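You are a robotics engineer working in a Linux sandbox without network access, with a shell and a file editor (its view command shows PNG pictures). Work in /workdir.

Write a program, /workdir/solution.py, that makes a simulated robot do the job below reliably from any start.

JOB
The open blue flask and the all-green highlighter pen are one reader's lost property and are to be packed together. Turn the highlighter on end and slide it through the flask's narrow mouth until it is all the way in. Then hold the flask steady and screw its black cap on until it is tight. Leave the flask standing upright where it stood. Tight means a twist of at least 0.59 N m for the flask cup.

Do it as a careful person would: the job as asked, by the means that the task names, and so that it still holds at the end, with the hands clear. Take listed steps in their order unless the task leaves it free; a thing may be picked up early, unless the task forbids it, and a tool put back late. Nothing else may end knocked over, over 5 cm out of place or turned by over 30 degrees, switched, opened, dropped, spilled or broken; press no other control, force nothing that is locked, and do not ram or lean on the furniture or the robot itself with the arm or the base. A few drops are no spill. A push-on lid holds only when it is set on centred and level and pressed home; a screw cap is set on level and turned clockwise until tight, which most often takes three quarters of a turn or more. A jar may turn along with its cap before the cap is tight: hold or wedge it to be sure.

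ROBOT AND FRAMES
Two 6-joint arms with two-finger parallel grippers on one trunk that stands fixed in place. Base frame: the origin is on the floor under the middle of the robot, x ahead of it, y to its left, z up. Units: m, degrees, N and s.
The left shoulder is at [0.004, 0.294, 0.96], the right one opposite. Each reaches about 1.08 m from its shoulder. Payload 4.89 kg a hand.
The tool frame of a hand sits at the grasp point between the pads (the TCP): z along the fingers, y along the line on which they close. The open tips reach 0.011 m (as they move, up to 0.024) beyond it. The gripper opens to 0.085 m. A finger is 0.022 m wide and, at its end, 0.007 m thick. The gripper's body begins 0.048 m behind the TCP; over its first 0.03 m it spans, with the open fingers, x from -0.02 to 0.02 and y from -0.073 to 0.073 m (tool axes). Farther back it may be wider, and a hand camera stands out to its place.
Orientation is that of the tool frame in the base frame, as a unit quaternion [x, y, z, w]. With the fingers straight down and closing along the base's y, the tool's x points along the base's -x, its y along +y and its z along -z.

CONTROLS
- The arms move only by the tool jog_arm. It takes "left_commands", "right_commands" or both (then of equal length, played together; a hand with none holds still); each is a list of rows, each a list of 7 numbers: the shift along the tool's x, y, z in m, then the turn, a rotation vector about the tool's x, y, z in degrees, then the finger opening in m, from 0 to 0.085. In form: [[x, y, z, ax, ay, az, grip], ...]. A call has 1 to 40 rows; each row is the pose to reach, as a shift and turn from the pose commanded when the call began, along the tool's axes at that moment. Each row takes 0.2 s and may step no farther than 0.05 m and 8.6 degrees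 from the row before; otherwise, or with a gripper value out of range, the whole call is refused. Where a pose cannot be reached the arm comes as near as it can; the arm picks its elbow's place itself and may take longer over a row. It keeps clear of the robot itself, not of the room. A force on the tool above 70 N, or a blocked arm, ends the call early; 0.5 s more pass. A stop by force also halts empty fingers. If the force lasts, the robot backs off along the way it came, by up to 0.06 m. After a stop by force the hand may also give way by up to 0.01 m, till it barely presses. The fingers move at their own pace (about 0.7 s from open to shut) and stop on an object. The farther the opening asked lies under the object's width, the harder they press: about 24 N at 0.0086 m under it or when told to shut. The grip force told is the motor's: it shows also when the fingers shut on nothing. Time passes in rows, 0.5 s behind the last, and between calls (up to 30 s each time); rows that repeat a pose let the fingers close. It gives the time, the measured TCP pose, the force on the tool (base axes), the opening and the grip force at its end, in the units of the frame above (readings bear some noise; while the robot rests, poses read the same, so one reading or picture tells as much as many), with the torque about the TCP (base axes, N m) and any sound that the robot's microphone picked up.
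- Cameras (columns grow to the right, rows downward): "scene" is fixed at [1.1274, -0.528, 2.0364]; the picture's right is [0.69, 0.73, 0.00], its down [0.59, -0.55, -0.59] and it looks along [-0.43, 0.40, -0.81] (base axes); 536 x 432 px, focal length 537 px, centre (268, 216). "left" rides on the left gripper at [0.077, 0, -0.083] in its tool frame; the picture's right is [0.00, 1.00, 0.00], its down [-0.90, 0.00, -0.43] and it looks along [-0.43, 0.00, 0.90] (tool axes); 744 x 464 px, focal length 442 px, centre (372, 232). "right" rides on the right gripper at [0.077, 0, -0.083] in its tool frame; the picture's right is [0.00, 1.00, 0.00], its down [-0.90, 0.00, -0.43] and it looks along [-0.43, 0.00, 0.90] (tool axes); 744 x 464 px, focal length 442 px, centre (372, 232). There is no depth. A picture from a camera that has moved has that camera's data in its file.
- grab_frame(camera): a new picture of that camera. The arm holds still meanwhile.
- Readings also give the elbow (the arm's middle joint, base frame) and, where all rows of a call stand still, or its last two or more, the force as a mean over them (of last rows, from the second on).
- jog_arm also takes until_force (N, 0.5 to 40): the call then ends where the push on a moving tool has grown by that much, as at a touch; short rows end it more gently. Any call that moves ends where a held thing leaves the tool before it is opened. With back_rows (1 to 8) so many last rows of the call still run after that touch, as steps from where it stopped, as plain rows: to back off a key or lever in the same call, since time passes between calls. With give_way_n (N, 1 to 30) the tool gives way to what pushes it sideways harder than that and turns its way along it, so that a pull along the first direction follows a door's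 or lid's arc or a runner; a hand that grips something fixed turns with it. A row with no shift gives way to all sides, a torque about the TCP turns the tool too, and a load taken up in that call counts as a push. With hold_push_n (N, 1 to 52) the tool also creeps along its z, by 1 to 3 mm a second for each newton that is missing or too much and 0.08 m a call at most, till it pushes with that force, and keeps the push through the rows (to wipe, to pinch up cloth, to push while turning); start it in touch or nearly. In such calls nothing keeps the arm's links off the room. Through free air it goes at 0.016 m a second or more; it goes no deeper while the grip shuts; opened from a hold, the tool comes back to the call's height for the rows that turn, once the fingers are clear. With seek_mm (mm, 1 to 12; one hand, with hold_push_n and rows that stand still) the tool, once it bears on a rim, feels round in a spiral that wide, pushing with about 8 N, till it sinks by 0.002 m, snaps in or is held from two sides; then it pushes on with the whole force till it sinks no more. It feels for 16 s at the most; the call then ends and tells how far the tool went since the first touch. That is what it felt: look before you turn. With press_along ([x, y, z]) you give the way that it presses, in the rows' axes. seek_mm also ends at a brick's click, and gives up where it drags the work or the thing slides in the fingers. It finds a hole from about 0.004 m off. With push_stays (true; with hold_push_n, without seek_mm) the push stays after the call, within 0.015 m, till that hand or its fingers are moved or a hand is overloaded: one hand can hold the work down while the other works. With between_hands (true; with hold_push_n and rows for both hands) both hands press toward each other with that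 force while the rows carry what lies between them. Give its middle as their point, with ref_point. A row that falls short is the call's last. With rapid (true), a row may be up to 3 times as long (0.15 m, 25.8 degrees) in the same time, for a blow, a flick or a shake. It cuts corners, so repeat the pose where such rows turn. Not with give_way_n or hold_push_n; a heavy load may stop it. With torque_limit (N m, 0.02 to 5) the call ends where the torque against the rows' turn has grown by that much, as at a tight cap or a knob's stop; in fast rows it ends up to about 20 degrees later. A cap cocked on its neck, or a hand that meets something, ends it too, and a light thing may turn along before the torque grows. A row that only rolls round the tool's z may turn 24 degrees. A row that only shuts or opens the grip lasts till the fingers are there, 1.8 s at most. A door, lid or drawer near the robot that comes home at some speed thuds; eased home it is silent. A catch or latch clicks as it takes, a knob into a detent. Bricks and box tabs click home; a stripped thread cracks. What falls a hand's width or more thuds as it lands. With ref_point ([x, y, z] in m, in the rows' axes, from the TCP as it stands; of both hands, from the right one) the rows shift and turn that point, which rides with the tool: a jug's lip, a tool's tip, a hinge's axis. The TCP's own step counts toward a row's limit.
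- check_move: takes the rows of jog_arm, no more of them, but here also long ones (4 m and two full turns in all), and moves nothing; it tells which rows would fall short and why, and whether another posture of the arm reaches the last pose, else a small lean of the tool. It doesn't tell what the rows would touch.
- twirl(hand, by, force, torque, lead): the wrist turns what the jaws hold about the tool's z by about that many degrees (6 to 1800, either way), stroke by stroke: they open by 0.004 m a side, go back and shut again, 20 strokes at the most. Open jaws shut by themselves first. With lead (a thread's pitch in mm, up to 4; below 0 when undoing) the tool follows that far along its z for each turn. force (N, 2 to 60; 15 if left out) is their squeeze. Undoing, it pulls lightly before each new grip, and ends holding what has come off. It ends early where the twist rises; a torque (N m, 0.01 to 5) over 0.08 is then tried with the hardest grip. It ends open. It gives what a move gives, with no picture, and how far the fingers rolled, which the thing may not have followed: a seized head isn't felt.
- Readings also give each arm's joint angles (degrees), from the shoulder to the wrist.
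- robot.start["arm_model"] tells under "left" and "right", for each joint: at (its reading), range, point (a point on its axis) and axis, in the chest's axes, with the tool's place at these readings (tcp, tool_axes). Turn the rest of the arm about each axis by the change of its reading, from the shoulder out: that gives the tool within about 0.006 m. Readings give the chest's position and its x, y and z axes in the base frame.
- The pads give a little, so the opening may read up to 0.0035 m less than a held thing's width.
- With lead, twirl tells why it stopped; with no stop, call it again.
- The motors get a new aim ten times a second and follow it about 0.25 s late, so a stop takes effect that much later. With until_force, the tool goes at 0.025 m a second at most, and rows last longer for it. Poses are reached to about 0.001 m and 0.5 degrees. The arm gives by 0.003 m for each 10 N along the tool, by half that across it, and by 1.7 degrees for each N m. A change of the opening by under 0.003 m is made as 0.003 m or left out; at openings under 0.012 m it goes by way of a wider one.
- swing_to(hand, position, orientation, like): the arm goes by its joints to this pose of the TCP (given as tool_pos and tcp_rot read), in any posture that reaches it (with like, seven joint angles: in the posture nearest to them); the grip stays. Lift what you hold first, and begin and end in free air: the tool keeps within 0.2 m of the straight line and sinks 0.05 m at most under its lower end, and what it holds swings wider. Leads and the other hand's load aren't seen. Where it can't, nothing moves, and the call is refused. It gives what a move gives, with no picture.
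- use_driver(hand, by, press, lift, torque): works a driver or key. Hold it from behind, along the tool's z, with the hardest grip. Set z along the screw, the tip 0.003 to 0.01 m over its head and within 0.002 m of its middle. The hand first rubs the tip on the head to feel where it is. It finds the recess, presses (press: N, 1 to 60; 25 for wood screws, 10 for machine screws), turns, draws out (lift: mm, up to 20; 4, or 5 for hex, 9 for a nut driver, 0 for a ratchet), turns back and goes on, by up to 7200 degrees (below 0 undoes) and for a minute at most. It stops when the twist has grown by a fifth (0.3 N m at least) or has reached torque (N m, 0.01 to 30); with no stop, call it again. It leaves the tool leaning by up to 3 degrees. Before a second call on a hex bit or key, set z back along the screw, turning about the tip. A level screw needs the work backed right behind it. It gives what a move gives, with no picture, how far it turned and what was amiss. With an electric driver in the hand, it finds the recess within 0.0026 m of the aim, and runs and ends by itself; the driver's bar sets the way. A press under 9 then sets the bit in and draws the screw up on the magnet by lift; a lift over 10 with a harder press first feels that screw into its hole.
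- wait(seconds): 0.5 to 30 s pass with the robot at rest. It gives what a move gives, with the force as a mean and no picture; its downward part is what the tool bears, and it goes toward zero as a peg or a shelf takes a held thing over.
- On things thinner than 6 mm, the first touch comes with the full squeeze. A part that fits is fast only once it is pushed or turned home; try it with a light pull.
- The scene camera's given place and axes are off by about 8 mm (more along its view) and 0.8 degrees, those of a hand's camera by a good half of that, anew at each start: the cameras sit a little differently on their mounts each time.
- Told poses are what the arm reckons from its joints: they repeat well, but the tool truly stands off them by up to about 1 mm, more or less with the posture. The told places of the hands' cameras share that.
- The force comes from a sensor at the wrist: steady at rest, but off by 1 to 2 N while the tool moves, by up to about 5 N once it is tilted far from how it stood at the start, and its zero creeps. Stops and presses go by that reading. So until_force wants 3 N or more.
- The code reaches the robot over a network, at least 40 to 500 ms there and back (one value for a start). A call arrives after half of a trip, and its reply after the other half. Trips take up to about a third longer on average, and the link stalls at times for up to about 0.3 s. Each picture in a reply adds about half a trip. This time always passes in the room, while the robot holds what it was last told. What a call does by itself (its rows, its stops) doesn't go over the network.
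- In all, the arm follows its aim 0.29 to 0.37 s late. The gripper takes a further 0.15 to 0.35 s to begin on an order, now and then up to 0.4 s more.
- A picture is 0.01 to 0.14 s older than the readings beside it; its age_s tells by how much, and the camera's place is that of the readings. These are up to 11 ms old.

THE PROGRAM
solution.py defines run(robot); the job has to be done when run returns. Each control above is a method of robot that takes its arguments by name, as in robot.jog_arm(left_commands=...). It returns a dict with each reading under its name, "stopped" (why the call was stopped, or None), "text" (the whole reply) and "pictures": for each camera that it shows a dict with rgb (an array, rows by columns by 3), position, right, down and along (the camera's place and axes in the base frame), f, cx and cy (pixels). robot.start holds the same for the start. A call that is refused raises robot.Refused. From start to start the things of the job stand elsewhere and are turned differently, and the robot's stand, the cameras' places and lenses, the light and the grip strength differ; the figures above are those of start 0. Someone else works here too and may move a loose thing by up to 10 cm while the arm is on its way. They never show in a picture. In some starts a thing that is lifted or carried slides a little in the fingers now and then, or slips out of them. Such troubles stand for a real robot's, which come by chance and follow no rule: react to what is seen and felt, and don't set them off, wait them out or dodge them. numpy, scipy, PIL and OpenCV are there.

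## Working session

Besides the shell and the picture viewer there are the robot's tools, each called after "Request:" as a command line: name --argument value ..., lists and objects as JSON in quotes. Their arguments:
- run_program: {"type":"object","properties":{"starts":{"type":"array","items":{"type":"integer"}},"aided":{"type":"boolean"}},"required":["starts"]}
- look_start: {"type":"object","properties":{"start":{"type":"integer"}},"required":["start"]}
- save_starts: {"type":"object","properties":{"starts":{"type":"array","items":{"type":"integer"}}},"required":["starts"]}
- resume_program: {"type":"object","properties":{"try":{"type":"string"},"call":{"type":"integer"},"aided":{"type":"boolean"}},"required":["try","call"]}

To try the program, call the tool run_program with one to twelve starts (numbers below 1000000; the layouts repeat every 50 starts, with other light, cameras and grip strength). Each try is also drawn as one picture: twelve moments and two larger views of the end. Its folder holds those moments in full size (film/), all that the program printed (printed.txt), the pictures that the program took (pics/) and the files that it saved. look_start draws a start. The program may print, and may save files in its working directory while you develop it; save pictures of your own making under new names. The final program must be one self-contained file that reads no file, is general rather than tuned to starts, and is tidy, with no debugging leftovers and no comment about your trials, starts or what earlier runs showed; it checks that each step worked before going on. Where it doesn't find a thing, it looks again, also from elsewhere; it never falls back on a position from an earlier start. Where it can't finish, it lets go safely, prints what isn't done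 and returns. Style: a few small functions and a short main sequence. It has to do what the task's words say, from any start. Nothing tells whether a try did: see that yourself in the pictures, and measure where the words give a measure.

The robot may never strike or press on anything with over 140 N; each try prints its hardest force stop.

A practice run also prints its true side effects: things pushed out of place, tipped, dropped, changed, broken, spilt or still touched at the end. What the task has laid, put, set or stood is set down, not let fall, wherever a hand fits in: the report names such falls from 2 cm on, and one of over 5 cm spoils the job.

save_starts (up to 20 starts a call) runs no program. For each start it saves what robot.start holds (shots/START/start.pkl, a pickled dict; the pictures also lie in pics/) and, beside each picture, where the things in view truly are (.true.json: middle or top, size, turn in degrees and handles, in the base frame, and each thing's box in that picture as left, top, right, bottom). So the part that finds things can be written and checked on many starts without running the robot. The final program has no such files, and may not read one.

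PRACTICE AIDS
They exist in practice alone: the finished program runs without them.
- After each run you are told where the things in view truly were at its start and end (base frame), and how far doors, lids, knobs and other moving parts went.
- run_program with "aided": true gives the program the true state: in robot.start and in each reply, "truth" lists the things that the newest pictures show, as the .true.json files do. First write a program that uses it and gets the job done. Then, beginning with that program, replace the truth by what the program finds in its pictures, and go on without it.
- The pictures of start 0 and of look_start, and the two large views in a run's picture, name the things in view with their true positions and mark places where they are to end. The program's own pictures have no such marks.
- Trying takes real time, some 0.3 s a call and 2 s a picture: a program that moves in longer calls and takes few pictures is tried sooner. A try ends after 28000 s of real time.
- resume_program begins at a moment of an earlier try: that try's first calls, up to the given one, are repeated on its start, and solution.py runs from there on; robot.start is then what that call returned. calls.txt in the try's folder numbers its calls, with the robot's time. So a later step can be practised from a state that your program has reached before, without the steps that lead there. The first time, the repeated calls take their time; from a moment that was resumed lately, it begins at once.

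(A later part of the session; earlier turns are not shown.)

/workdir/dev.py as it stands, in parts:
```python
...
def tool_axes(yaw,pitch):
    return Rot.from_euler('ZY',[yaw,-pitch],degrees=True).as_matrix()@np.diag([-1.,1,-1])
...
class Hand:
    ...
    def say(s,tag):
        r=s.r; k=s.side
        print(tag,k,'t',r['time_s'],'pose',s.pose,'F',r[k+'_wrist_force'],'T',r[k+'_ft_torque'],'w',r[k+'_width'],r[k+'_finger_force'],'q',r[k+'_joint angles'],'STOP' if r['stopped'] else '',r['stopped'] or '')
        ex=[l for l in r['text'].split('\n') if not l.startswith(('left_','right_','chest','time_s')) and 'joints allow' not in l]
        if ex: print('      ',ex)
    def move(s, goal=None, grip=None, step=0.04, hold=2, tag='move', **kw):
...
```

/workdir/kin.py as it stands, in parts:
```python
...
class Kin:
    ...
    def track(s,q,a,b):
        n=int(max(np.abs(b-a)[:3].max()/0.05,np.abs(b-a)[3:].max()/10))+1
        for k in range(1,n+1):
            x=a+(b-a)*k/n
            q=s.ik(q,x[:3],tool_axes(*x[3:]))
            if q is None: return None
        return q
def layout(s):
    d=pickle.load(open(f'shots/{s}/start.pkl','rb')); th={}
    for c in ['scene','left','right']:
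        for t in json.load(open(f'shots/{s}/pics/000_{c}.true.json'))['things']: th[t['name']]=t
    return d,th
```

```bash
cd /workdir; cut -c1-260 runs/011_start0/printed.txt | head -42 | sed 's/ q \[[^]]*\]//'
```

```text
move right t 3.0 pose [ 0.7601 -0.3466  0.9495  0.     -0.    ] F [1.1, 0.6, -1.1] T [-0.07, 0.16, 0.01] w 0.0851 0.2  
shot a right [('highlight', [0.684, 0.388, 0.758], 21.0, 0), ('vacuum fl', [0.729, -0.105, 0.876], 155.0, 0), ('flask cup', [0.77, -0.35, 0.783], -90.0, 0)]
move right t 5.0 pose [ 0.7701 -0.3503  0.9005  0.     -0.    ] F [0.7, -0.5, 0.4] T [0.08, 0.11, 0.0] w 0.0851 0.1  
move right t 8.9 pose [ 0.77   -0.3501  0.7803  0.     -0.    ] F [0.2, -0.2, 0.0] T [0.03, 0.02, 0.02] w 0.0851 0.1  
close right t 11.3 pose [ 0.77   -0.35    0.7805  0.     -0.    ] F [0.1, -0.2, 0.2] T [0.04, 0.03, 0.02] w 0.0736 23.9  
move right t 14.0 pose [ 0.7699 -0.35    1.0499  0.     -0.    ] F [-0.1, -0.4, -1.1] T [0.05, -0.01, -0.01] w 0.0736 24.1  
move left t 17.7 pose [  0.6428  -0.037    1.1005 -38.3064  69.9925] F [1.3, 1.5, -1.2] T [-0.07, -0.03, -0.3] w 0.0851 0.0  
move left t 20.2 pose [  0.6424  -0.0371   0.8899 -37.9832  70.0631] F [1.1, 1.1, -0.9] T [-0.03, 0.0, -0.26] w 0.0851 0.2  
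move left t 23.7 pose [  0.7246  -0.1017   0.8896 -37.9832  70.0631] F [0.9, 1.3, -1.1] T [-0.05, -0.03, -0.25] w 0.0851 0.0  
close left t 25.6 pose [  0.7246  -0.1018   0.8896 -37.7965  69.9548] F [0.7, 2.4, -0.9] T [-0.06, 0.02, -0.31] w 0.0739 24.1  
move right t 31.3 pose [  0.7294  -0.1044   1.045  149.731   -0.0299] F [0.9, -0.7, -0.3] T [0.08, 0.13, 0.01] w 0.0736 23.1  
move right t 35.6 pose [  0.7289  -0.1053   0.9834 150.2036  -0.0295] F [-0.2, -0.6, 0.7] T [0.04, -0.04, 0.01] w 0.0736 23.2 STOP stopped in row 18 (right hand): the force on the tool changed by as much as was as
       ["stopped in row 18 (right hand): the force on the tool changed by as much as was asked; the commanded pose now lies on the row's line, as far along as the tool got"]
move right t 42.7 pose [  0.7292  -0.1057   0.9811 -49.798    0.3118] F [2.0, -1.4, 8.1] T [-0.18, 0.0, 0.08] w 0.0736 23.3  
move right t 45.2 pose [  0.7284  -0.1051   0.9772 -49.7984  -0.2561] F [0.6, -0.7, -0.4] T [0.1, 0.09, 0.01] w 0.0848 0.1  
move right t 52.3 pose [  0.7287  -0.1052   0.9772 150.2039  -0.3323] F [0.5, 0.4, 0.0] T [-0.03, 0.08, 0.01] w 0.0848 0.0  
move right t 54.7 pose [  0.7285  -0.1057   0.9795 150.2036  -0.3618] F [0.2, -0.8, 4.5] T [-0.07, 0.2, 0.04] w 0.0765 21.6  
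move right t 59.8 pose [ 0.7289 -0.1053  0.9797  9.8698 -0.4568] F [-1.2, 0.2, 3.7] T [-0.03, 0.32, -0.63] w 0.0736 16.3 STOP stopped in row 22 (right hand): the torque grew by the amount asked; the commanded pose is
       ['stopped in row 22 (right hand): the torque grew by the amount asked; the commanded pose is now the measured one']
yaw 9.9 z 0.9797 T [-0.03, 0.32, -0.63] TL [0.01, -0.05, 0.37] F [-1.2, 0.2, 3.7] 0.0736 0.0736 24.5 16.3 [([0.729, -0.105, 0.877], 157.0), ([0.729, -0.105, 0.982], 78.0)] stopped in row 22 (right hand): the torque grew by the amount asked; the commanded pose 
push 4
yaw 8.4 z 0.9795 T [-0.02, -0.07, 0.54] TL [0.0, -0.07, -0.72] F [-1.9, -0.9, 4.3] 0.0736 0.0736 23.7 23.8 [([0.729, -0.105, 0.877], 155.0), ([0.729, -0.105, 0.982], 76.0)] None None
yaw 4.7 z 0.9796 T [-0.06, 0.14, 0.67] TL [-0.01, -0.02, -0.92] F [-1.0, -1.5, 4.3] 0.0736 0.0736 24.3 23.2 [([0.729, -0.105, 0.877], 154.0), ([0.729, -0.105, 0.982], 72.0)] None None
yaw 0.3 z 0.9797 T [-0.05, 0.27, 0.47] TL [-0.02, -0.01, -0.69] F [-3.2, -1.3, 4.5] 0.0736 0.0736 24.1 22.8 [([0.728, -0.105, 0.877], 151.0), ([0.728, -0.105, 0.982], 68.0)] None None
yaw -3.8 z 0.9798 T [-0.12, 0.09, 0.27] TL [0.05, -0.19, -0.35] F [-0.6, -1.1, 3.9] 0.0733 0.0736 21.7 23.1 [([0.729, -0.105, 0.877], 147.0), ([0.729, -0.105, 0.982], 64.0)] None None
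yaw -8.0 z 0.9798 T [-0.18, 0.15, 0.29] TL [-0.14, -0.06, -0.51] F [-0.9, -1.8, 3.8] 0.072 0.0736 20.5 23.5 [([0.729, -0.106, 0.877], 143.0), ([0.729, -0.106, 0.982], 60.0)] None None
yaw -11.0 z 0.9799 T [-0.28, 0.13, 0.76] TL [-0.08, -0.12, -1.0] F [-0.8, -1.7, 3.7] 0.072 0.0736 20.1 22.6 [([0.729, -0.105, 0.877], 140.0), ([0.729, -0.105, 0.982], 57.0)] None None
yaw -15.2 z 0.9799 T [-0.4, -0.15, 0.83] TL [0.0, -0.07, -1.0] F [-0.1, -1.0, 3.8] 0.0723 0.0736 20.2 22.3 [([0.729, -0.105, 0.877], 139.0), ([0.729, -0.105, 0.982], 54.0)] None None
yaw -18.6 z 0.9798 T [-0.12, -0.1, 0.91] TL [-0.08, -0.12, -1.14] F [-0.8, 0.0, 3.8] 0.0723 0.0733 20.8 22.7 [([0.729, -0.105, 0.877], 138.0), ([0.729, -0.105, 0.982], 52.0)] None None
yaw -22.7 z 0.9799 T [0.22, -0.14, 0.94] TL [-0.06, -0.17, -1.11] F [-1.7, 0.0, 4.0] 0.073 0.0733 22.3 22.5 [([0.73, -0.105, 0.877], 136.0), ([0.73, -0.105, 0.982], 48.0)] None None
yaw -26.7 z 0.9800 T [0.17, -0.21, 0.91] TL [-0.14, -0.09, -1.05] F [-3.3, -0.2, 4.0] 0.0736 0.0733 23.8 21.7 [([0.729, -0.104, 0.876], 133.0), ([0.729, -0.104, 0.982], 44.0)] None None
yaw -31.0 z 0.9801 T [0.37, -0.11, 0.78] TL [-0.07, -0.13, -0.88] F [-2.7, -0.5, 3.9] 0.0736 0.0733 24.1 22.1 [([0.729, -0.104, 0.877], 129.0), ([0.729, -0.104, 0.982], 40.0)] None None
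yaw -35.4 z 0.9802 T [0.43, -0.32, 0.58] TL [-0.02, -0.15, -0.63] F [-2.4, 1.0, 3.5] 0.0736 0.0733 22.8 21.8 [([0.729, -0.104, 0.877], 125.0), ([0.729, -0.104, 0.982], 36.0)] None None
push 20
yaw -39.3 z 0.9801 T [0.31, -0.09, 0.5] TL [0.02, -0.19, -0.51] F [-5.5, 1.9, 20.6] 0.0733 0.0733 21.9 21.0 [([0.729, -0.103, 0.877], 121.0), ([0.729, -0.103, 0.982], 32.0)] None None
yaw -43.6 z 0.9799 T [0.33, -0.13, 0.44] TL [0.03, -0.12, -0.56] F [-1.5, 1.9, 20.6] 0.072 0.0733 19.6 22.3 [([0.73, -0.104, 0.877], 116.0), ([0.73, -0.104, 0.982], 28.0)] None None
yaw -46.7 z 0.9799 T [0.33, -0.09, 0.9] TL [0.0, -0.15, -1.07] F [-2.6, -1.8, 20.8] 0.072 0.0733 20.5 22.7 [([0.73, -0.105, 0.876], 113.0), ([0.73, -0.105, 0.982], 25.0)] None None
yaw -50.6 z 0.9799 T [0.49, -0.24, 1.03] TL [-0.06, -0.11, -1.09] F [-3.2, 0.0, 18.8] 0.073 0.0733 21.7 22.1 [([0.729, -0.104, 0.877], 111.0), ([0.729, -0.104, 0.982], 21.0)] None None
yaw -54.5 z 0.9800 T [0.5, -0.35, 1.08] TL [-0.07, -0.06, -1.08] F [-4.3, 0.2, 19.8] 0.0733 0.0733 22.1 22.3 [([0.729, -0.104, 0.877], 109.0), ([0.729, -0.104, 0.982], 17.0)] None None
yaw -58.7 z 0.9802 T [0.45, -0.32, 1.06] TL [-0.1, -0.07, -1.03] F [-1.8, 1.9, 20.6] 0.0733 0.0733 23.1 22.5 [([0.73, -0.103, 0.876], 108.0), ([0.73, -0.103, 0.982], 13.0)] None None
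yaw -62.8 z 0.9798 T [0.35, -0.16, 0.96] TL [-0.07, -0.09, -0.93] F [-1.4, -1.2, 18.6] 0.0736 0.0733 23.5 22.1 [([0.729, -0.104, 0.876], 104.0), ([0.729, -0.104, 0.982], 9.0)] None None
yaw -67.2 z 0.9798 T [0.14, -0.33, 0.73] TL [-0.03, -0.11, -0.72] F [-4.3, 0.7, 20.8] 0.0736 0.0733 22.8 22.3 [([0.729, -0.104, 0.877], 100.0), ([0.729, -0.104, 0.982], 5.0)] None None
```

```bash
cd /workdir; head -14 runs/011_start0/calls.txt; cat > solution.py <<'E'
import sys; sys.path.insert(0,'/workdir')
from dev import *
def run(robot):
    R = Hand(robot, 'right'); L = Hand(robot, 'left'); R.grip=0.0
    F=np.array([0.729,-0.105])
    R.say=lambda tag: None
    def rep(tag):
        r=R.r
        print(tag,R.pose,'T',r['right_ft_torque'],'F',r['right_wrist_force'],r['right_width'],[(t['centre'],t['yaw'],t['tilt']) for t in r['truth'] if 'flask' in t['name']],(r['stopped'] or '')[:30], r.get('heard'))
    for dx,dy in [(0.002,0),(0.004,0),(0,0.004),(0.006,0),(0,0.006),(0,0.009)]:
        R.move([F[0]+dx,F[1]+dy,1.045,150,0]); rep(f'over {dx} {dy}')
        R.move([F[0]+dx,F[1]+dy,0.97,150,0],step=0.004,until_force=6); rep('  down')
        R.move(hold=3,hold_push_n=8); rep('  push')
        R.move([F[0]+dx,F[1]+dy,1.045,150,0],step=0.004,until_force=10); rep('  up')
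E
```

```text
1 3.0 s jog_arm
2 3.2 s grab_frame
3 5.0 s jog_arm
4 8.9 s jog_arm
5 11.3 s jog_arm
6 14.0 s jog_arm
7 17.7 s jog_arm
8 20.2 s jog_arm
9 23.7 s jog_arm
10 25.6 s jog_arm
11 31.3 s jog_arm
12 35.6 s jog_arm
13 42.7 s jog_arm
14 45.2 s jog_arm
```

Request:
resume_program --try "runs/011_start0" --call 11 --aided true

```text
start 0: the program ran to its end; ended at 73 s after 24 calls; force stops 0; side effects: left vacuum flask is still touched; left vacuum flask/cap is still touched; picture: runs/012_start0/film.png
truly, at the start (base frame, m): highlighter middle [0.684, 0.388, 0.758], turned 21.0 degrees; vacuum flask middle [0.729, -0.105, 0.876], turned 155.0 degrees
truly, at the end (base frame, m): highlighter middle [0.684, 0.388, 0.758], turned 21.0 degrees; vacuum flask middle [0.729, -0.105, 0.877], turned 155.0 degrees; flask cup middle [0.729, -0.096, 1.043], turned 60.0 degrees; marker pen middle [0.68, 0.05, 0.759], turned -90.0 degrees
877], 155.0, 0), ([0.729, -0.101, 1.036], 60.0, 0)]  None
  up [  0.7293  -0.1007   1.0417 149.7311  -0.0807] T [0.02, 0.03, 0.0] F [0.0, -0.1, -0.5] 0.0736 [([0.729, -0.105, 0.877], 155.0, 0), ([0.729, -0.1, 1.044], 60.0, 0)]  None
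over 0.006 0 [  0.7346  -0.1054   1.0446 149.7311  -0.0807] T [0.03, -0.04, 0.01] F [-0.4, -0.2, -0.7] 0.0736 [([0.729, -0.105, 0.877], 155.0, 0), ([0.734, -0.105, 1.047], 60.0, 0)]  None
  down [  0.7345  -0.1054   1.0336 149.731    0.0299] T [0.03, 0.07, 0.03] F [0.6, -0.3, 0.4] 0.0736 [([0.729, -0.105, 0.877], 155.0, 0), ([0.734, -0.105, 1.036], 60.0, 0)] stopped in row 6 (right hand): None
  push [  0.7353  -0.1047   1.0336 149.8718   0.1915] T [0.16, 0.18, 0.04] F [-0.9, -1.2, 9.0] 0.0736 [([0.729, -0.105, 0.877], 155.0, 0), ([0.735, -0.104, 1.036], 60.0, 0)]  None
  up [  0.7348  -0.1052   1.0401 150.454   -0.1985] T [-0.03, 0.06, 0.01] F [0.4, 0.2, -0.5] 0.0736 [([0.729, -0.105, 0.877], 155.0, 0), ([0.734, -0.105, 1.043], 60.0, 0)]  None
over 0 0.006 [  0.7288  -0.0986   1.0454 149.8713   0.0893] T [0.08, 0.09, 0.01] F [0.7, -0.6, -0.8] 0.0736 [([0.729, -0.105, 0.877], 155.0, 0), ([0.729, -0.098, 1.048], 60.0, 0)]  None
  down [  0.7292  -0.0986   1.0335 149.8714  -0.0595] T [0.03, 0.08, 0.01] F [1.1, -0.1, 0.8] 0.0736 [([0.729, -0.105, 0.877], 155.0, 0), ([0.729, -0.098, 1.036], 60.0, 0)] stopped in row 6 (right hand): None
  push [  0.7292  -0.0985   1.0334 149.8714  -0.0595] T [-0.07, 0.16, 0.04] F [-0.3, -0.2, 8.8] 0.0736 [([0.729, -0.105, 0.877], 155.0, 0), ([0.729, -0.098, 1.036], 60.0, 0)]  None
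  up [  0.7284  -0.0994   1.0415 149.8719  -0.1617] T [0.16, 0.1, 0.01] F [0.6, -1.1, -1.0] 0.0736 [([0.729, -0.105, 0.877], 155.0, 0), ([0.728, -0.099, 1.044], 60.0, 0)]  None
over 0 0.009 [  0.7292  -0.0962   1.0452 149.8422   0.4428] T [-0.01, -0.01, 0.01] F [-0.1, 0.2, -0.9] 0.0736 [([0.729, -0.105, 0.877], 155.0, 0), ([0.729, -0.096, 1.048], 60.0, 0)]  None
  down [  0.7291  -0.0959   1.0334 149.7312   0.2213] T [0.05, -0.01, 0.01] F [0.0, -0.5, 0.4] 0.0736 [([0.729, -0.105, 0.877], 155.0, 0), ([0.729, -0.096, 1.036], 60.0, 0)] stopped in row 6 (right hand): None
  push [  0.7291  -0.0958   1.0334 149.7312   0.2213] T [-0.02, 0.16, -0.05] F [-1.0, -0.5, 8.3] 0.0736 [([0.729, -0.105, 0.876], 155.0, 0), ([0.729, -0.096, 1.036], 60.0, 0)]  None
  up [  0.7288  -0.0958   1.0404 150.3439  -0.0228] T [0.05, 0.06, -0.01] F [0.3, -0.3, -0.6] 0.0736 [([0.729, -0.105, 0.877], 155.0, 0), ([0.729, -0.096, 1.043], 60.0, 0)]  None
```

```bash
cd /workdir; cut -c1-260 runs/012_start0/printed.txt | head -42
```

```text
over 0.002 0 [  0.7306  -0.1046   1.0447 150.2036  -0.0295] T [0.07, 0.05, 0.01] F [0.4, -0.6, -0.4] 0.0736 [([0.729, -0.105, 0.877], 155.0, 0), ([0.731, -0.104, 1.047], 60.0, 0)]  None
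  down [  0.7309  -0.1048   1.0337 150.204   -0.1626] T [-0.1, 0.15, 0.01] F [1.0, 0.5, -0.1] 0.0736 [([0.729, -0.105, 0.877], 155.0, 0), ([0.731, -0.105, 1.036], 60.0, 0)] stopped in row 6 (right hand): None
  push [  0.731   -0.1046   1.0334 150.204    0.1626] T [-0.08, 0.31, 0.01] F [0.9, 0.4, 7.7] 0.0736 [([0.729, -0.105, 0.877], 155.0, 0), ([0.731, -0.104, 1.036], 60.0, 0)]  None
  up [  0.7309  -0.1051   1.041  150.2036   0.0295] T [0.01, 0.04, 0.0] F [0.3, -0.1, -0.9] 0.0736 [([0.729, -0.105, 0.877], 155.0, 0), ([0.731, -0.105, 1.044], 60.0, 0)]  None
over 0.004 0 [  0.733   -0.1055   1.0448 149.731    0.0299] T [0.03, 0.0, 0.0] F [0.0, -0.3, -0.8] 0.0736 [([0.729, -0.105, 0.877], 155.0, 0), ([0.733, -0.105, 1.047], 60.0, 0)]  None
  down [  0.7329  -0.1053   1.0335 149.731    0.0299] T [-0.02, -0.07, 0.02] F [-0.3, 0.0, 1.4] 0.0736 [([0.729, -0.105, 0.877], 155.0, 0), ([0.733, -0.105, 1.036], 60.0, 0)] stopped in row 6 (right hand): None
  push [  0.7328  -0.1051   1.0335 149.731   -0.    ] T [-0.14, 0.09, 0.01] F [0.1, 0.1, 6.2] 0.0736 [([0.729, -0.105, 0.877], 155.0, 0), ([0.733, -0.105, 1.036], 60.0, 0)]  None
  up [  0.7327  -0.1052   1.0412 150.2036  -0.    ] T [0.05, 0.04, 0.0] F [0.4, -0.3, -1.1] 0.0736 [([0.729, -0.105, 0.877], 155.0, 0), ([0.733, -0.105, 1.044], 60.0, 0)]  None
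over 0 0.004 [  0.7297  -0.101    1.0451 150.2036  -0.    ] T [0.06, 0.08, 0.01] F [0.6, -0.3, -1.1] 0.0736 [([0.729, -0.105, 0.877], 155.0, 0), ([0.73, -0.101, 1.048], 60.0, 0)]  None
  down [  0.729   -0.1015   1.0335 150.2036  -0.    ] T [0.02, 0.08, 0.01] F [0.6, -0.1, 0.5] 0.0736 [([0.729, -0.105, 0.877], 155.0, 0), ([0.729, -0.101, 1.036], 60.0, 0)] stopped in row 6 (right hand): None
  push [  0.7289  -0.1014   1.0335 150.2035  -0.0589] T [-0.12, 0.2, 0.0] F [0.6, 0.2, 7.6] 0.0736 [([0.729, -0.105, 0.877], 155.0, 0), ([0.729, -0.101, 1.036], 60.0, 0)]  None
  up [  0.7293  -0.1007   1.0417 149.7311  -0.0807] T [0.02, 0.03, 0.0] F [0.0, -0.1, -0.5] 0.0736 [([0.729, -0.105, 0.877], 155.0, 0), ([0.729, -0.1, 1.044], 60.0, 0)]  None
over 0.006 0 [  0.7346  -0.1054   1.0446 149.7311  -0.0807] T [0.03, -0.04, 0.01] F [-0.4, -0.2, -0.7] 0.0736 [([0.729, -0.105, 0.877], 155.0, 0), ([0.734, -0.105, 1.047], 60.0, 0)]  None
  down [  0.7345  -0.1054   1.0336 149.731    0.0299] T [0.03, 0.07, 0.03] F [0.6, -0.3, 0.4] 0.0736 [([0.729, -0.105, 0.877], 155.0, 0), ([0.734, -0.105, 1.036], 60.0, 0)] stopped in row 6 (right hand): None
  push [  0.7353  -0.1047   1.0336 149.8718   0.1915] T [0.16, 0.18, 0.04] F [-0.9, -1.2, 9.0] 0.0736 [([0.729, -0.105, 0.877], 155.0, 0), ([0.735, -0.104, 1.036], 60.0, 0)]  None
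  up [  0.7348  -0.1052   1.0401 150.454   -0.1985] T [-0.03, 0.06, 0.01] F [0.4, 0.2, -0.5] 0.0736 [([0.729, -0.105, 0.877], 155.0, 0), ([0.734, -0.105, 1.043], 60.0, 0)]  None
over 0 0.006 [  0.7288  -0.0986   1.0454 149.8713   0.0893] T [0.08, 0.09, 0.01] F [0.7, -0.6, -0.8] 0.0736 [([0.729, -0.105, 0.877], 155.0, 0), ([0.729, -0.098, 1.048], 60.0, 0)]  None
  down [  0.7292  -0.0986   1.0335 149.8714  -0.0595] T [0.03, 0.08, 0.01] F [1.1, -0.1, 0.8] 0.0736 [([0.729, -0.105, 0.877], 155.0, 0), ([0.729, -0.098, 1.036], 60.0, 0)] stopped in row 6 (right hand): None
  push [  0.7292  -0.0985   1.0334 149.8714  -0.0595] T [-0.07, 0.16, 0.04] F [-0.3, -0.2, 8.8] 0.0736 [([0.729, -0.105, 0.877], 155.0, 0), ([0.729, -0.098, 1.036], 60.0, 0)]  None
  up [  0.7284  -0.0994   1.0415 149.8719  -0.1617] T [0.16, 0.1, 0.01] F [0.6, -1.1, -1.0] 0.0736 [([0.729, -0.105, 0.877], 155.0, 0), ([0.728, -0.099, 1.044], 60.0, 0)]  None
over 0 0.009 [  0.7292  -0.0962   1.0452 149.8422   0.4428] T [-0.01, -0.01, 0.01] F [-0.1, 0.2, -0.9] 0.0736 [([0.729, -0.105, 0.877], 155.0, 0), ([0.729, -0.096, 1.048], 60.0, 0)]  None
  down [  0.7291  -0.0959   1.0334 149.7312   0.2213] T [0.05, -0.01, 0.01] F [0.0, -0.5, 0.4] 0.0736 [([0.729, -0.105, 0.877], 155.0, 0), ([0.729, -0.096, 1.036], 60.0, 0)] stopped in row 6 (right hand): None
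  push [  0.7291  -0.0958   1.0334 149.7312   0.2213] T [-0.02, 0.16, -0.05] F [-1.0, -0.5, 8.3] 0.0736 [([0.729, -0.105, 0.876], 155.0, 0), ([0.729, -0.096, 1.036], 60.0, 0)]  None
  up [  0.7288  -0.0958   1.0404 150.3439  -0.0228] T [0.05, 0.06, -0.01] F [0.3, -0.3, -0.6] 0.0736 [([0.729, -0.105, 0.877], 155.0, 0), ([0.729, -0.096, 1.043], 60.0, 0)]  None
```

```bash
cd /workdir; cat > solution.py <<'E'
import sys; sys.path.insert(0,'/workdir')
from dev import *
def run(robot):
    R = Hand(robot, 'right'); L = Hand(robot, 'left'); R.grip=0.0
    F=np.array([0.729,-0.105])
    R.say=lambda tag: None
    def rep(tag):
        r=R.r
        ex=[l for l in r['text'].split('\n') if not l.startswith(('left_','right_','chest','time_s','stopped in')) and 'joints allow' not in l]
        print(tag,r['time_s'],R.pose,'T',r['right_ft_torque'],'F',r['right_wrist_force'],[(t['centre'],t['yaw'],t['tilt']) for t in r['truth'] if 'cup' in t['name']],ex)
    for dx,dy,tilt in [(0.001,0,0),(-0.001,0,0),(0,0.001,0),(0,-0.0015,0),(0.0025,0,0),(0,-0.004,0),(0,0,1.5),(0,0,3)]:
        o=np.array([dx,dy])-0.028*tool_axes(150,tilt)[:2,2]
        R.move([*(F+o),1.045,150,tilt]); R.move([*(F+o),1.045,150,tilt]); rep(f'over {dx} {dy} {tilt}')
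        R.move([*(F+o),0.97,150,tilt],step=0.004,until_force=5); rep('  down')
        if R.pose[2]>1.0:
            R.move(hold=2,hold_push_n=10,seek_mm=6); rep('  seek')
            R.move([*R.pose[:2],0.97,150,tilt],step=0.004,until_force=5); rep('  down')
        R.move([*R.pose[:2],1.045,150,tilt],step=0.004,until_force=15); rep('  up')
E
```

```text
(no output)
```

Request:
resume_program --try "runs/011_start0" --call 11 --aided true

```text
start 0: the program ran to its end; ended at 213 s after 46 calls; force stops 0; side effects: left vacuum flask is still touched; left vacuum flask/cap is still touched; picture: runs/013_start0/film.png
truly, at the start (base frame, m): highlighter middle [0.684, 0.388, 0.758], turned 21.0 degrees; vacuum flask middle [0.729, -0.105, 0.876], turned 155.0 degrees
truly, at the end (base frame, m): highlighter middle [0.684, 0.388, 0.758], turned 21.0 degrees; vacuum flask middle [0.729, -0.101, 0.877], turned 155.0 degrees; flask cup middle [0.729, -0.102, 1.047], turned 66.0 degrees; marker pen middle [0.68, 0.05, 0.759], turned -90.0 degrees
1] F [0.0, -0.1, 0.9] [([0.73, -0.102, 0.986], 65.0, 0)] []
  up 143.3 [  0.7303  -0.102    1.0448 149.9823   0.081 ] T [0.05, 0.02, 0.0] F [0.2, -0.3, -1.5] [([0.73, -0.102, 1.047], 65.0, 0)] []
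over 0 -0.004 0 146.3 [  0.7288  -0.1091   1.0451 149.9821   0.0593] T [0.05, 0.04, 0.0] F [0.1, -0.4, -1.1] [([0.729, -0.109, 1.047], 65.0, 0)] []
  down 148.0 [  0.7283  -0.1088   1.0346 149.981   -0.34  ] T [0.14, 0.16, 0.0] F [1.2, -1.0, 0.6] [([0.728, -0.109, 1.037], 65.0, 0)] []
  seek 168.0 [  0.7305  -0.1028   0.9843 149.6207  -0.1912] T [0.13, 0.0, 0.01] F [-0.2, -0.7, 0.6] [([0.731, -0.103, 0.986], 65.0, 1)] ['the right tool went since the first touch: [0.0027, 0.0059, -0.0501]']
  down 169.2 [  0.7303  -0.1028   0.9843 149.6212  -0.2717] T [0.11, -0.05, 0.01] F [-0.2, -1.0, 0.2] [([0.73, -0.103, 0.986], 65.0, 1)] []
  up 173.7 [  0.7306  -0.1024   1.0449 150.0926  -0.0887] T [0.09, 0.13, 0.0] F [0.8, -0.7, -1.7] [([0.731, -0.102, 1.047], 65.0, 1)] []
over 0 0 1.5 176.6 [  0.7296  -0.1052   1.0448 150.097    1.3287] T [0.06, 0.02, 0.01] F [0.0, -0.4, -1.4] [([0.73, -0.105, 1.047], 65.0, 2)] []
  down 178.3 [  0.7301  -0.1061   1.0351 150.1998   1.7277] T [0.08, 0.03, 0.03] F [0.2, -0.5, 0.1] [([0.73, -0.106, 1.037], 65.0, 2)] []
  seek 188.2 [  0.7302  -0.1027   0.9841 149.0443   1.6559] T [0.03, -0.02, 0.03] F [0.1, -0.1, 0.8] [([0.73, -0.102, 0.986], 64.0, 0)] ['the right tool went since the first touch: [0.0002, 0.0033, -0.0506]']
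  down 189.4 [  0.7297  -0.1028   0.9841 149.1517   1.4664] T [0.02, 0.07, 0.04] F [0.5, -0.4, 0.6] [([0.729, -0.102, 0.986], 64.0, 0)] []
  up 193.9 [  0.7303  -0.1025   1.0451 150.0918   1.4469] T [0.05, 0.08, 0.01] F [0.4, -0.3, -1.4] [([0.73, -0.102, 1.047], 65.0, 1)] []
over 0 0 3 197.0 [  0.7301  -0.1059   1.045  150.0897   3.1147] T [0.13, 0.0, 0.01] F [0.0, -0.9, -1.2] [([0.73, -0.106, 1.047], 65.0, 2)] []
  down 198.8 [  0.7305  -0.1061   1.0342 150.0856   2.923 ] T [0.1, 0.12, 0.01] F [1.0, -0.9, -0.5] [([0.73, -0.106, 1.036], 65.0, 2)] []
  seek 207.2 [  0.7296  -0.1015   0.9841 149.7279   1.9498] T [0.08, 0.09, -0.02] F [0.7, -0.5, 0.3] [([0.729, -0.101, 0.986], 65.0, 0)] ['the right tool went since the first touch: [-0.0012, 0.0037, -0.05]']
  down 208.5 [  0.7297  -0.1014   0.9841 149.7279   1.9498] T [0.12, 0.11, 0.0] F [0.9, -0.7, -0.4] [([0.729, -0.101, 0.986], 65.0, 0)] []
  up 213.0 [  0.7295  -0.102    1.045  150.1993   3.4769] T [0.1, 0.08, 0.0] F [0.5, -0.7, -1.5] [([0.729, -0.102, 1.047], 66.0, 2)] []
```

```bash
cd /workdir; cut -c1-360 runs/013_start0/printed.txt | head -42
```

```text
over 0.001 0 0 34.2 [  0.7298  -0.1054   1.0448 150.2036  -0.0295] T [0.08, 0.06, 0.01] F [0.4, -0.6, -0.1] [([0.73, -0.105, 1.048], 60.0, 0)] []
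  down 38.5 [  0.7296  -0.1051   0.9836 150.0932  -0.1919] T [-0.06, 0.02, -0.01] F [-0.8, -1.3, 0.8] [([0.729, -0.105, 0.986], 60.0, 0)] []
  up 43.0 [  0.7303  -0.104    1.0453 149.8414   0.1704] T [0.0, 0.02, 0.01] F [0.0, 0.1, -1.0] [([0.73, -0.104, 1.048], 60.0, 0)] []
over -0.001 0 0 45.9 [  0.7282  -0.1046   1.0448 150.2033  -0.1697] T [0.01, 0.06, 0.01] F [0.3, 0.0, -1.0] [([0.728, -0.104, 1.047], 60.0, 0)] []
  down 47.8 [  0.7284  -0.1042   1.0339 150.2033  -0.1697] T [0.02, 0.07, 0.0] F [0.5, -0.5, 0.4] [([0.728, -0.104, 1.036], 60.0, 0)] []
  seek 55.5 [  0.7303  -0.1046   0.9837 150.3439  -0.0228] T [0.06, 0.11, 0.0] F [0.5, -1.2, 0.9] [([0.73, -0.104, 0.986], 61.0, 0)] ['the right tool went since the first touch: [0.0024, -0.0001, -0.05]']
  down 56.8 [  0.7303  -0.1045   0.9837 150.3439  -0.0228] T [0.08, 0.06, 0.01] F [0.1, -0.9, 0.3] [([0.73, -0.104, 0.986], 61.0, 0)] []
  up 61.2 [  0.7306  -0.1044   1.0448 149.8716   0.0511] T [-0.04, 0.02, 0.0] F [0.0, 0.3, -0.8] [([0.73, -0.104, 1.046], 64.0, 1)] []
over 0 0.001 0 64.2 [  0.7282  -0.1038   1.045  149.8714   0.0595] T [0.04, 0.01, 0.01] F [0.0, -0.2, -0.8] [([0.728, -0.104, 1.046], 64.0, 0)] []
  down 66.0 [  0.7284  -0.1039   1.0338 149.8714   0.1404] T [0.0, -0.01, 0.01] F [-0.1, 0.0, -0.7] [([0.727, -0.104, 1.035], 64.0, 4)] []
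  seek 87.6 [  0.729   -0.0995   0.985  149.7296  -0.2095] T [-0.3, 0.1, 0.01] F [-0.2, -6.2, 6.9] [([0.729, -0.099, 0.987], 64.0, 1)] ['the right tool went since the first touch: [0.0001, 0.0048, -0.0004]']
  down 88.9 [  0.7291  -0.0996   0.9848 149.5091  -0.1506] T [-0.3, -0.02, -0.02] F [0.2, -2.7, 0.1] [([0.729, -0.099, 0.987], 64.0, 1)] []
  up 93.4 [  0.7287  -0.0979   1.0446 150.4505   0.3507] T [0.04, 0.02, 0.01] F [0.1, -0.3, -1.0] [([0.728, -0.098, 1.046], 65.0, 1)] []
over 0 -0.0015 0 96.3 [  0.7289  -0.1062   1.0449 149.8715   0.0298] T [0.04, 0.09, 0.0] F [0.6, -0.2, -1.7] [([0.729, -0.106, 1.047], 65.0, 1)] []
  down 98.2 [  0.7297  -0.1067   1.0351 149.8708  -0.3105] T [0.02, 0.06, 0.02] F [0.7, -0.2, -0.4] [([0.73, -0.106, 1.037], 64.0, 1)] []
  seek 117.2 [  0.73    -0.1016   0.9844 150.455    0.1632] T [0.14, 0.18, 0.02] F [1.0, -0.5, 1.1] [([0.73, -0.101, 0.986], 65.0, 0)] ['the right tool went since the first touch: [0.0002, 0.005, -0.0509]']
  down 118.5 [  0.73    -0.1018   0.9844 150.3439   0.0521] T [0.1, 0.04, 0.02] F [0.7, -0.6, 0.5] [([0.73, -0.102, 0.986], 65.0, 0)] []
  up 123.0 [  0.7299  -0.1017   1.0448 149.8719  -0.1617] T [0.1, 0.05, -0.01] F [0.3, -0.6, -1.3] [([0.73, -0.102, 1.047], 65.0, 0)] []
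over 0.0025 0 0 126.0 [  0.7311  -0.1054   1.0449 149.8716  -0.0511] T [0.06, 0.04, 0.02] F [0.2, -0.4, -0.5] [([0.731, -0.105, 1.047], 65.0, 0)] []
  down 127.8 [  0.7311  -0.1052   1.0341 149.8714  -0.0595] T [0.03, -0.04, 0.02] F [-0.4, -0.1, 0.4] [([0.731, -0.105, 1.036], 65.0, 0)] []
  seek 137.6 [  0.7303  -0.1022   0.9841 149.9825   0.1917] T [0.08, -0.02, 0.02] F [-0.2, -0.2, 1.2] [([0.73, -0.102, 0.986], 65.0, 0)] ['the right tool went since the first touch: [-0.0001, 0.0029, -0.05]']
  down 138.8 [  0.7302  -0.1021   0.984  149.9823   0.081 ] T [0.04, -0.08, 0.01] F [0.0, -0.1, 0.9] [([0.73, -0.102, 0.986], 65.0, 0)] []
  up 143.3 [  0.7303  -0.102    1.0448 149.9823   0.081 ] T [0.05, 0.02, 0.0] F [0.2, -0.3, -1.5] [([0.73, -0.102, 1.047], 65.0, 0)] []
over 0 -0.004 0 146.3 [  0.7288  -0.1091   1.0451 149.9821   0.0593] T [0.05, 0.04, 0.0] F [0.1, -0.4, -1.1] [([0.729, -0.109, 1.047], 65.0, 0)] []
  down 148.0 [  0.7283  -0.1088   1.0346 149.981   -0.34  ] T [0.14, 0.16, 0.0] F [1.2, -1.0, 0.6] [([0.728, -0.109, 1.037], 65.0, 0)] []
  seek 168.0 [  0.7305  -0.1028   0.9843 149.6207  -0.1912] T [0.13, 0.0, 0.01] F [-0.2, -0.7, 0.6] [([0.731, -0.103, 0.986], 65.0, 1)] ['the right tool went since the first touch: [0.0027, 0.0059, -0.0501]']
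  down 169.2 [  0.7303  -0.1028   0.9843 149.6212  -0.2717] T [0.11, -0.05, 0.01] F [-0.2, -1.0, 0.2] [([0.73, -0.103, 0.986], 65.0, 1)] []
  up 173.7 [  0.7306  -0.1024   1.0449 150.0926  -0.0887] T [0.09, 0.13, 0.0] F [0.8, -0.7, -1.7] [([0.731, -0.102, 1.047], 65.0, 1)] []
over 0 0 1.5 176.6 [  0.7296  -0.1052   1.0448 150.097    1.3287] T [0.06, 0.02, 0.01] F [0.0, -0.4, -1.4] [([0.73, -0.105, 1.047], 65.0, 2)] []
  down 178.3 [  0.7301  -0.1061   1.0351 150.1998   1.7277] T [0.08, 0.03, 0.03] F [0.2, -0.5, 0.1] [([0.73, -0.106, 1.037], 65.0, 2)] []
  seek 188.2 [  0.7302  -0.1027   0.9841 149.0443   1.6559] T [0.03, -0.02, 0.03] F [0.1, -0.1, 0.8] [([0.73, -0.102, 0.986], 64.0, 0)] ['the right tool went since the first touch: [0.0002, 0.0033, -0.0506]']
  down 189.4 [  0.7297  -0.1028   0.9841 149.1517   1.4664] T [0.02, 0.07, 0.04] F [0.5, -0.4, 0.6] [([0.729, -0.102, 0.986], 64.0, 0)] []
  up 193.9 [  0.7303  -0.1025   1.0451 150.0918   1.4469] T [0.05, 0.08, 0.01] F [0.4, -0.3, -1.4] [([0.73, -0.102, 1.047], 65.0, 1)] []
over 0 0 3 197.0 [  0.7301  -0.1059   1.045  150.0897   3.1147] T [0.13, 0.0, 0.01] F [0.0, -0.9, -1.2] [([0.73, -0.106, 1.047], 65.0, 2)] []
  down 198.8 [  0.7305  -0.1061   1.0342 150.0856   2.923 ] T [0.1, 0.12, 0.01] F [1.0, -0.9, -0.5] [([0.73, -0.106, 1.036], 65.0, 2)] []
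  seek 207.2 [  0.7296  -0.1015   0.9841 149.7279   1.9498] T [0.08, 0.09, -0.02] F [0.7, -0.5, 0.3] [([0.729, -0.101, 0.986], 65.0, 0)] ['the right tool went since the first touch: [-0.0012, 0.0037, -0.05]']
  down 208.5 [  0.7297  -0.1014   0.9841 149.7279   1.9498] T [0.12, 0.11, 0.0] F [0.9, -0.7, -0.4] [([0.729, -0.101, 0.986], 65.0, 0)] []
  up 213.0 [  0.7295  -0.102    1.045  150.1993   3.4769] T [0.1, 0.08, 0.0] F [0.5, -0.7, -1.5] [([0.729, -0.102, 1.047], 66.0, 2)] []
```

```bash
cd /workdir; python3 - <<'E'
import pickle,numpy as np,cv2
from PIL import Image
A=pickle.load(open('runs/007_start3/log.pkl','rb'));B=pickle.load(open('runs/005_start3/log.pkl','rb'))
def crop(im,x,y,w,h,k): return Image.fromarray(im[y:y+h,x:x+w]).resize((w*k,h*k),Image.NEAREST)
W=Image.new('RGB',(1800,1400))
W.paste(crop(A[6]['pic']['rgb'],222,0,300,300,3),(0,0))
W.paste(crop(B[13]['pic']['rgb'],282,110,180,180,5),(900,0))
W.paste(crop(B[10]['pic']['rgb'],0,0,744,464,1),(0,920))
W.paste(crop(A[16]['pic']['rgb'],260,170,220,230,2),(800,920))
W.paste(crop(B[14]['pic']['rgb'],280,40,180,180,2),(1300,920))
W.save('m.png')
E
```

```text
(no output)
```

View /workdir/m.png

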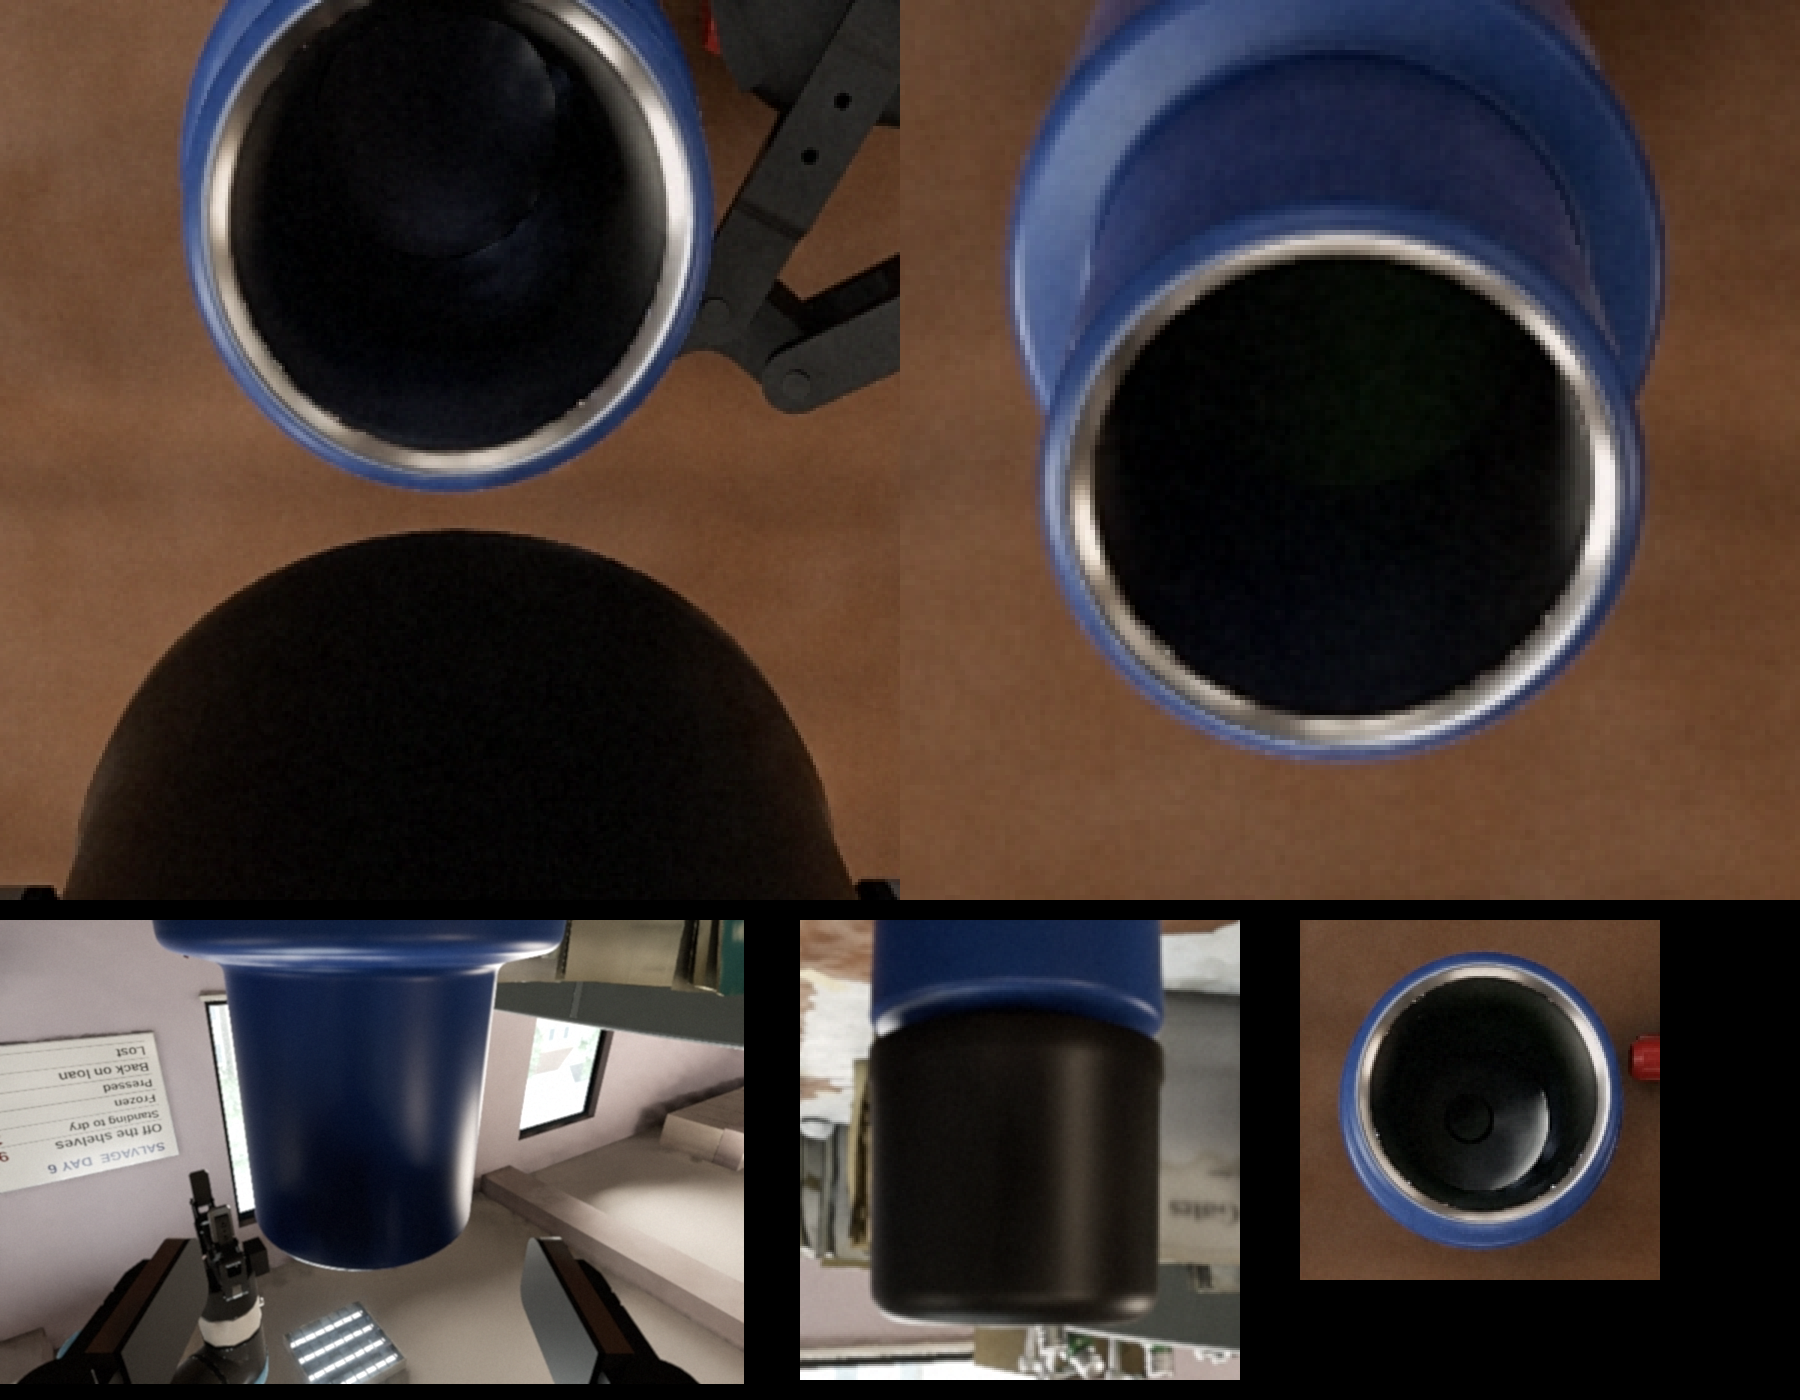

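```bash
cd /workdir; cat > plan.py <<'E'
import numpy as np
from scipy.spatial.transform import Rotation

TABLE = 0.75
UPPER_ARM, FOREARM, SIDE_STEP, WRIST, HAND = 0.425, 0.392, 0.1333, 0.0997, 0.242

def wrap(angle):
    return (angle + 180) % 360 - 180

def heading(yaw):
    return np.array([np.cos(np.radians(yaw)), np.sin(np.radians(yaw)), 0.0])

def tool_axes(yaw, pitch):
    turn = Rotation.from_euler("ZY", np.stack([yaw, -pitch], -1), degrees=True)
    return turn.as_matrix() * [-1, 1, -1]

def between(start, goal, step=0.03, turn=6.0):
    change = goal - start
    count = int(max(np.linalg.norm(change[:3]) / step, np.linalg.norm(change[3:]) / turn)) + 1
    return start + np.outer(np.arange(1, count + 1) / count, change)

def posture(base, mirror, poses):
    """joint angles (deg) and link spheres"""
    tcp, axes = poses[:, :3], tool_axes(poses[:, 3], poses[:, 4])
    x, y, z = axes.transpose(2, 0, 1)
    wrist = tcp - HAND * z
    dx, dy, _ = (wrist - base).T
    with np.errstate(invalid="ignore"):
        pan = np.arctan2(dy, dx) - mirror * np.arcsin(SIDE_STEP / np.hypot(dx, dy))
        out = np.stack([np.cos(pan), np.sin(pan), 0 * pan], 1)
        side = np.cross([0, 0, 1], out)
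        link = np.cross(z, side)
        link /= np.linalg.norm(link, axis=1, keepdims=True)
        knuckle = wrist - WRIST * link
        far, high = np.sum((knuckle - base) * out, 1), knuckle[:, 2] - base[2]
        bend = np.arccos((far**2 + high**2 - UPPER_ARM**2 - FOREARM**2) / (2 * UPPER_ARM * FOREARM))
    lean = np.arctan2(far, high) - np.arctan2(FOREARM * np.sin(bend), UPPER_ARM + FOREARM * np.cos(bend))
    dip = np.arctan2(link[:, 2], np.sum(link * out, 1))
    joints = np.degrees([mirror * pan, lean, bend, lean + bend + dip, np.arccos(mirror*np.sum(z * side, 1)),
                         mirror*np.arctan2(np.sum(y * link, 1), -np.sum(x * link, 1))]).T
    elbow = base + UPPER_ARM * (np.sin(lean)[:, None] * out + np.outer(np.cos(lean), [0, 0, 1]))
    return joints, dict(elbow=elbow,wrist=wrist,knuckle=knuckle)
if __name__=='__main__':
    import kin
    np.set_printoptions(precision=2,suppress=True,linewidth=160)
    d,_=kin.layout(3)
    rng=np.random.default_rng(0)
    for side,m in (('left',-1),('right',1)):
        K=kin.Kin(d,side); base=np.array([0.06,-0.42*m,0.96])
        for i in range(5):
            p=np.array([0.5,-0.1*m,1.0,30*m,20])+rng.uniform(-1,1,5)*[0.1,0.1,0.1,90,45]
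            q=K.track(K.at,np.r_[d[side+'_tool_pos'],0,0],p)
            j,_=posture(base,m,p[None])
            print(side,None if q is None else np.degrees(q),j[0])
E
python3 plan.py
```

```text
left [   7.28   23.74  104.82  107.86   45.44 -118.29] [   7.36   23.77  104.79  107.93   45.42 -118.2 ]
left [ 13.97   8.74 130.23 197.87  82.99  -4.2 ] [ 14.1    8.76 130.15 197.82  83.09  -4.15]
left [  13.61   18.73   84.89   94.85   50.12 -103.52] [  13.69   18.76   84.85   94.91   50.11 -103.43]
left [  9.85 -11.03 122.88 119.19  79.19 -55.49] [  9.98 -10.97 122.83 119.23  79.21 -55.38]
left [ 42.6   -1.42 119.33 142.37 108.6   35.04] [ 42.7   -1.37 119.24 142.3  108.64  35.13]
right [ 23.33  -1.58 111.3  136.63  69.16 -35.04] [ 23.42  -1.52 111.22 136.63  69.21 -34.94]
right [  9.63   9.95 119.23 140.68  70.78 -58.29] [  9.72  10.   119.16 140.68  70.8  -58.19]
right [ 19.56  -0.25 100.14 100.07  82.8  -88.57] [ 19.63  -0.19 100.08 100.08  82.8  -88.48]
right [ 19.05   2.49 109.16 121.39  93.18  17.94] [ 19.13   2.54 109.08 121.36  93.2   18.03]
right [ 31.68  15.5  107.91 138.87 138.1   69.62] [ 31.75  15.53 107.82 138.73 138.12  69.73]
```

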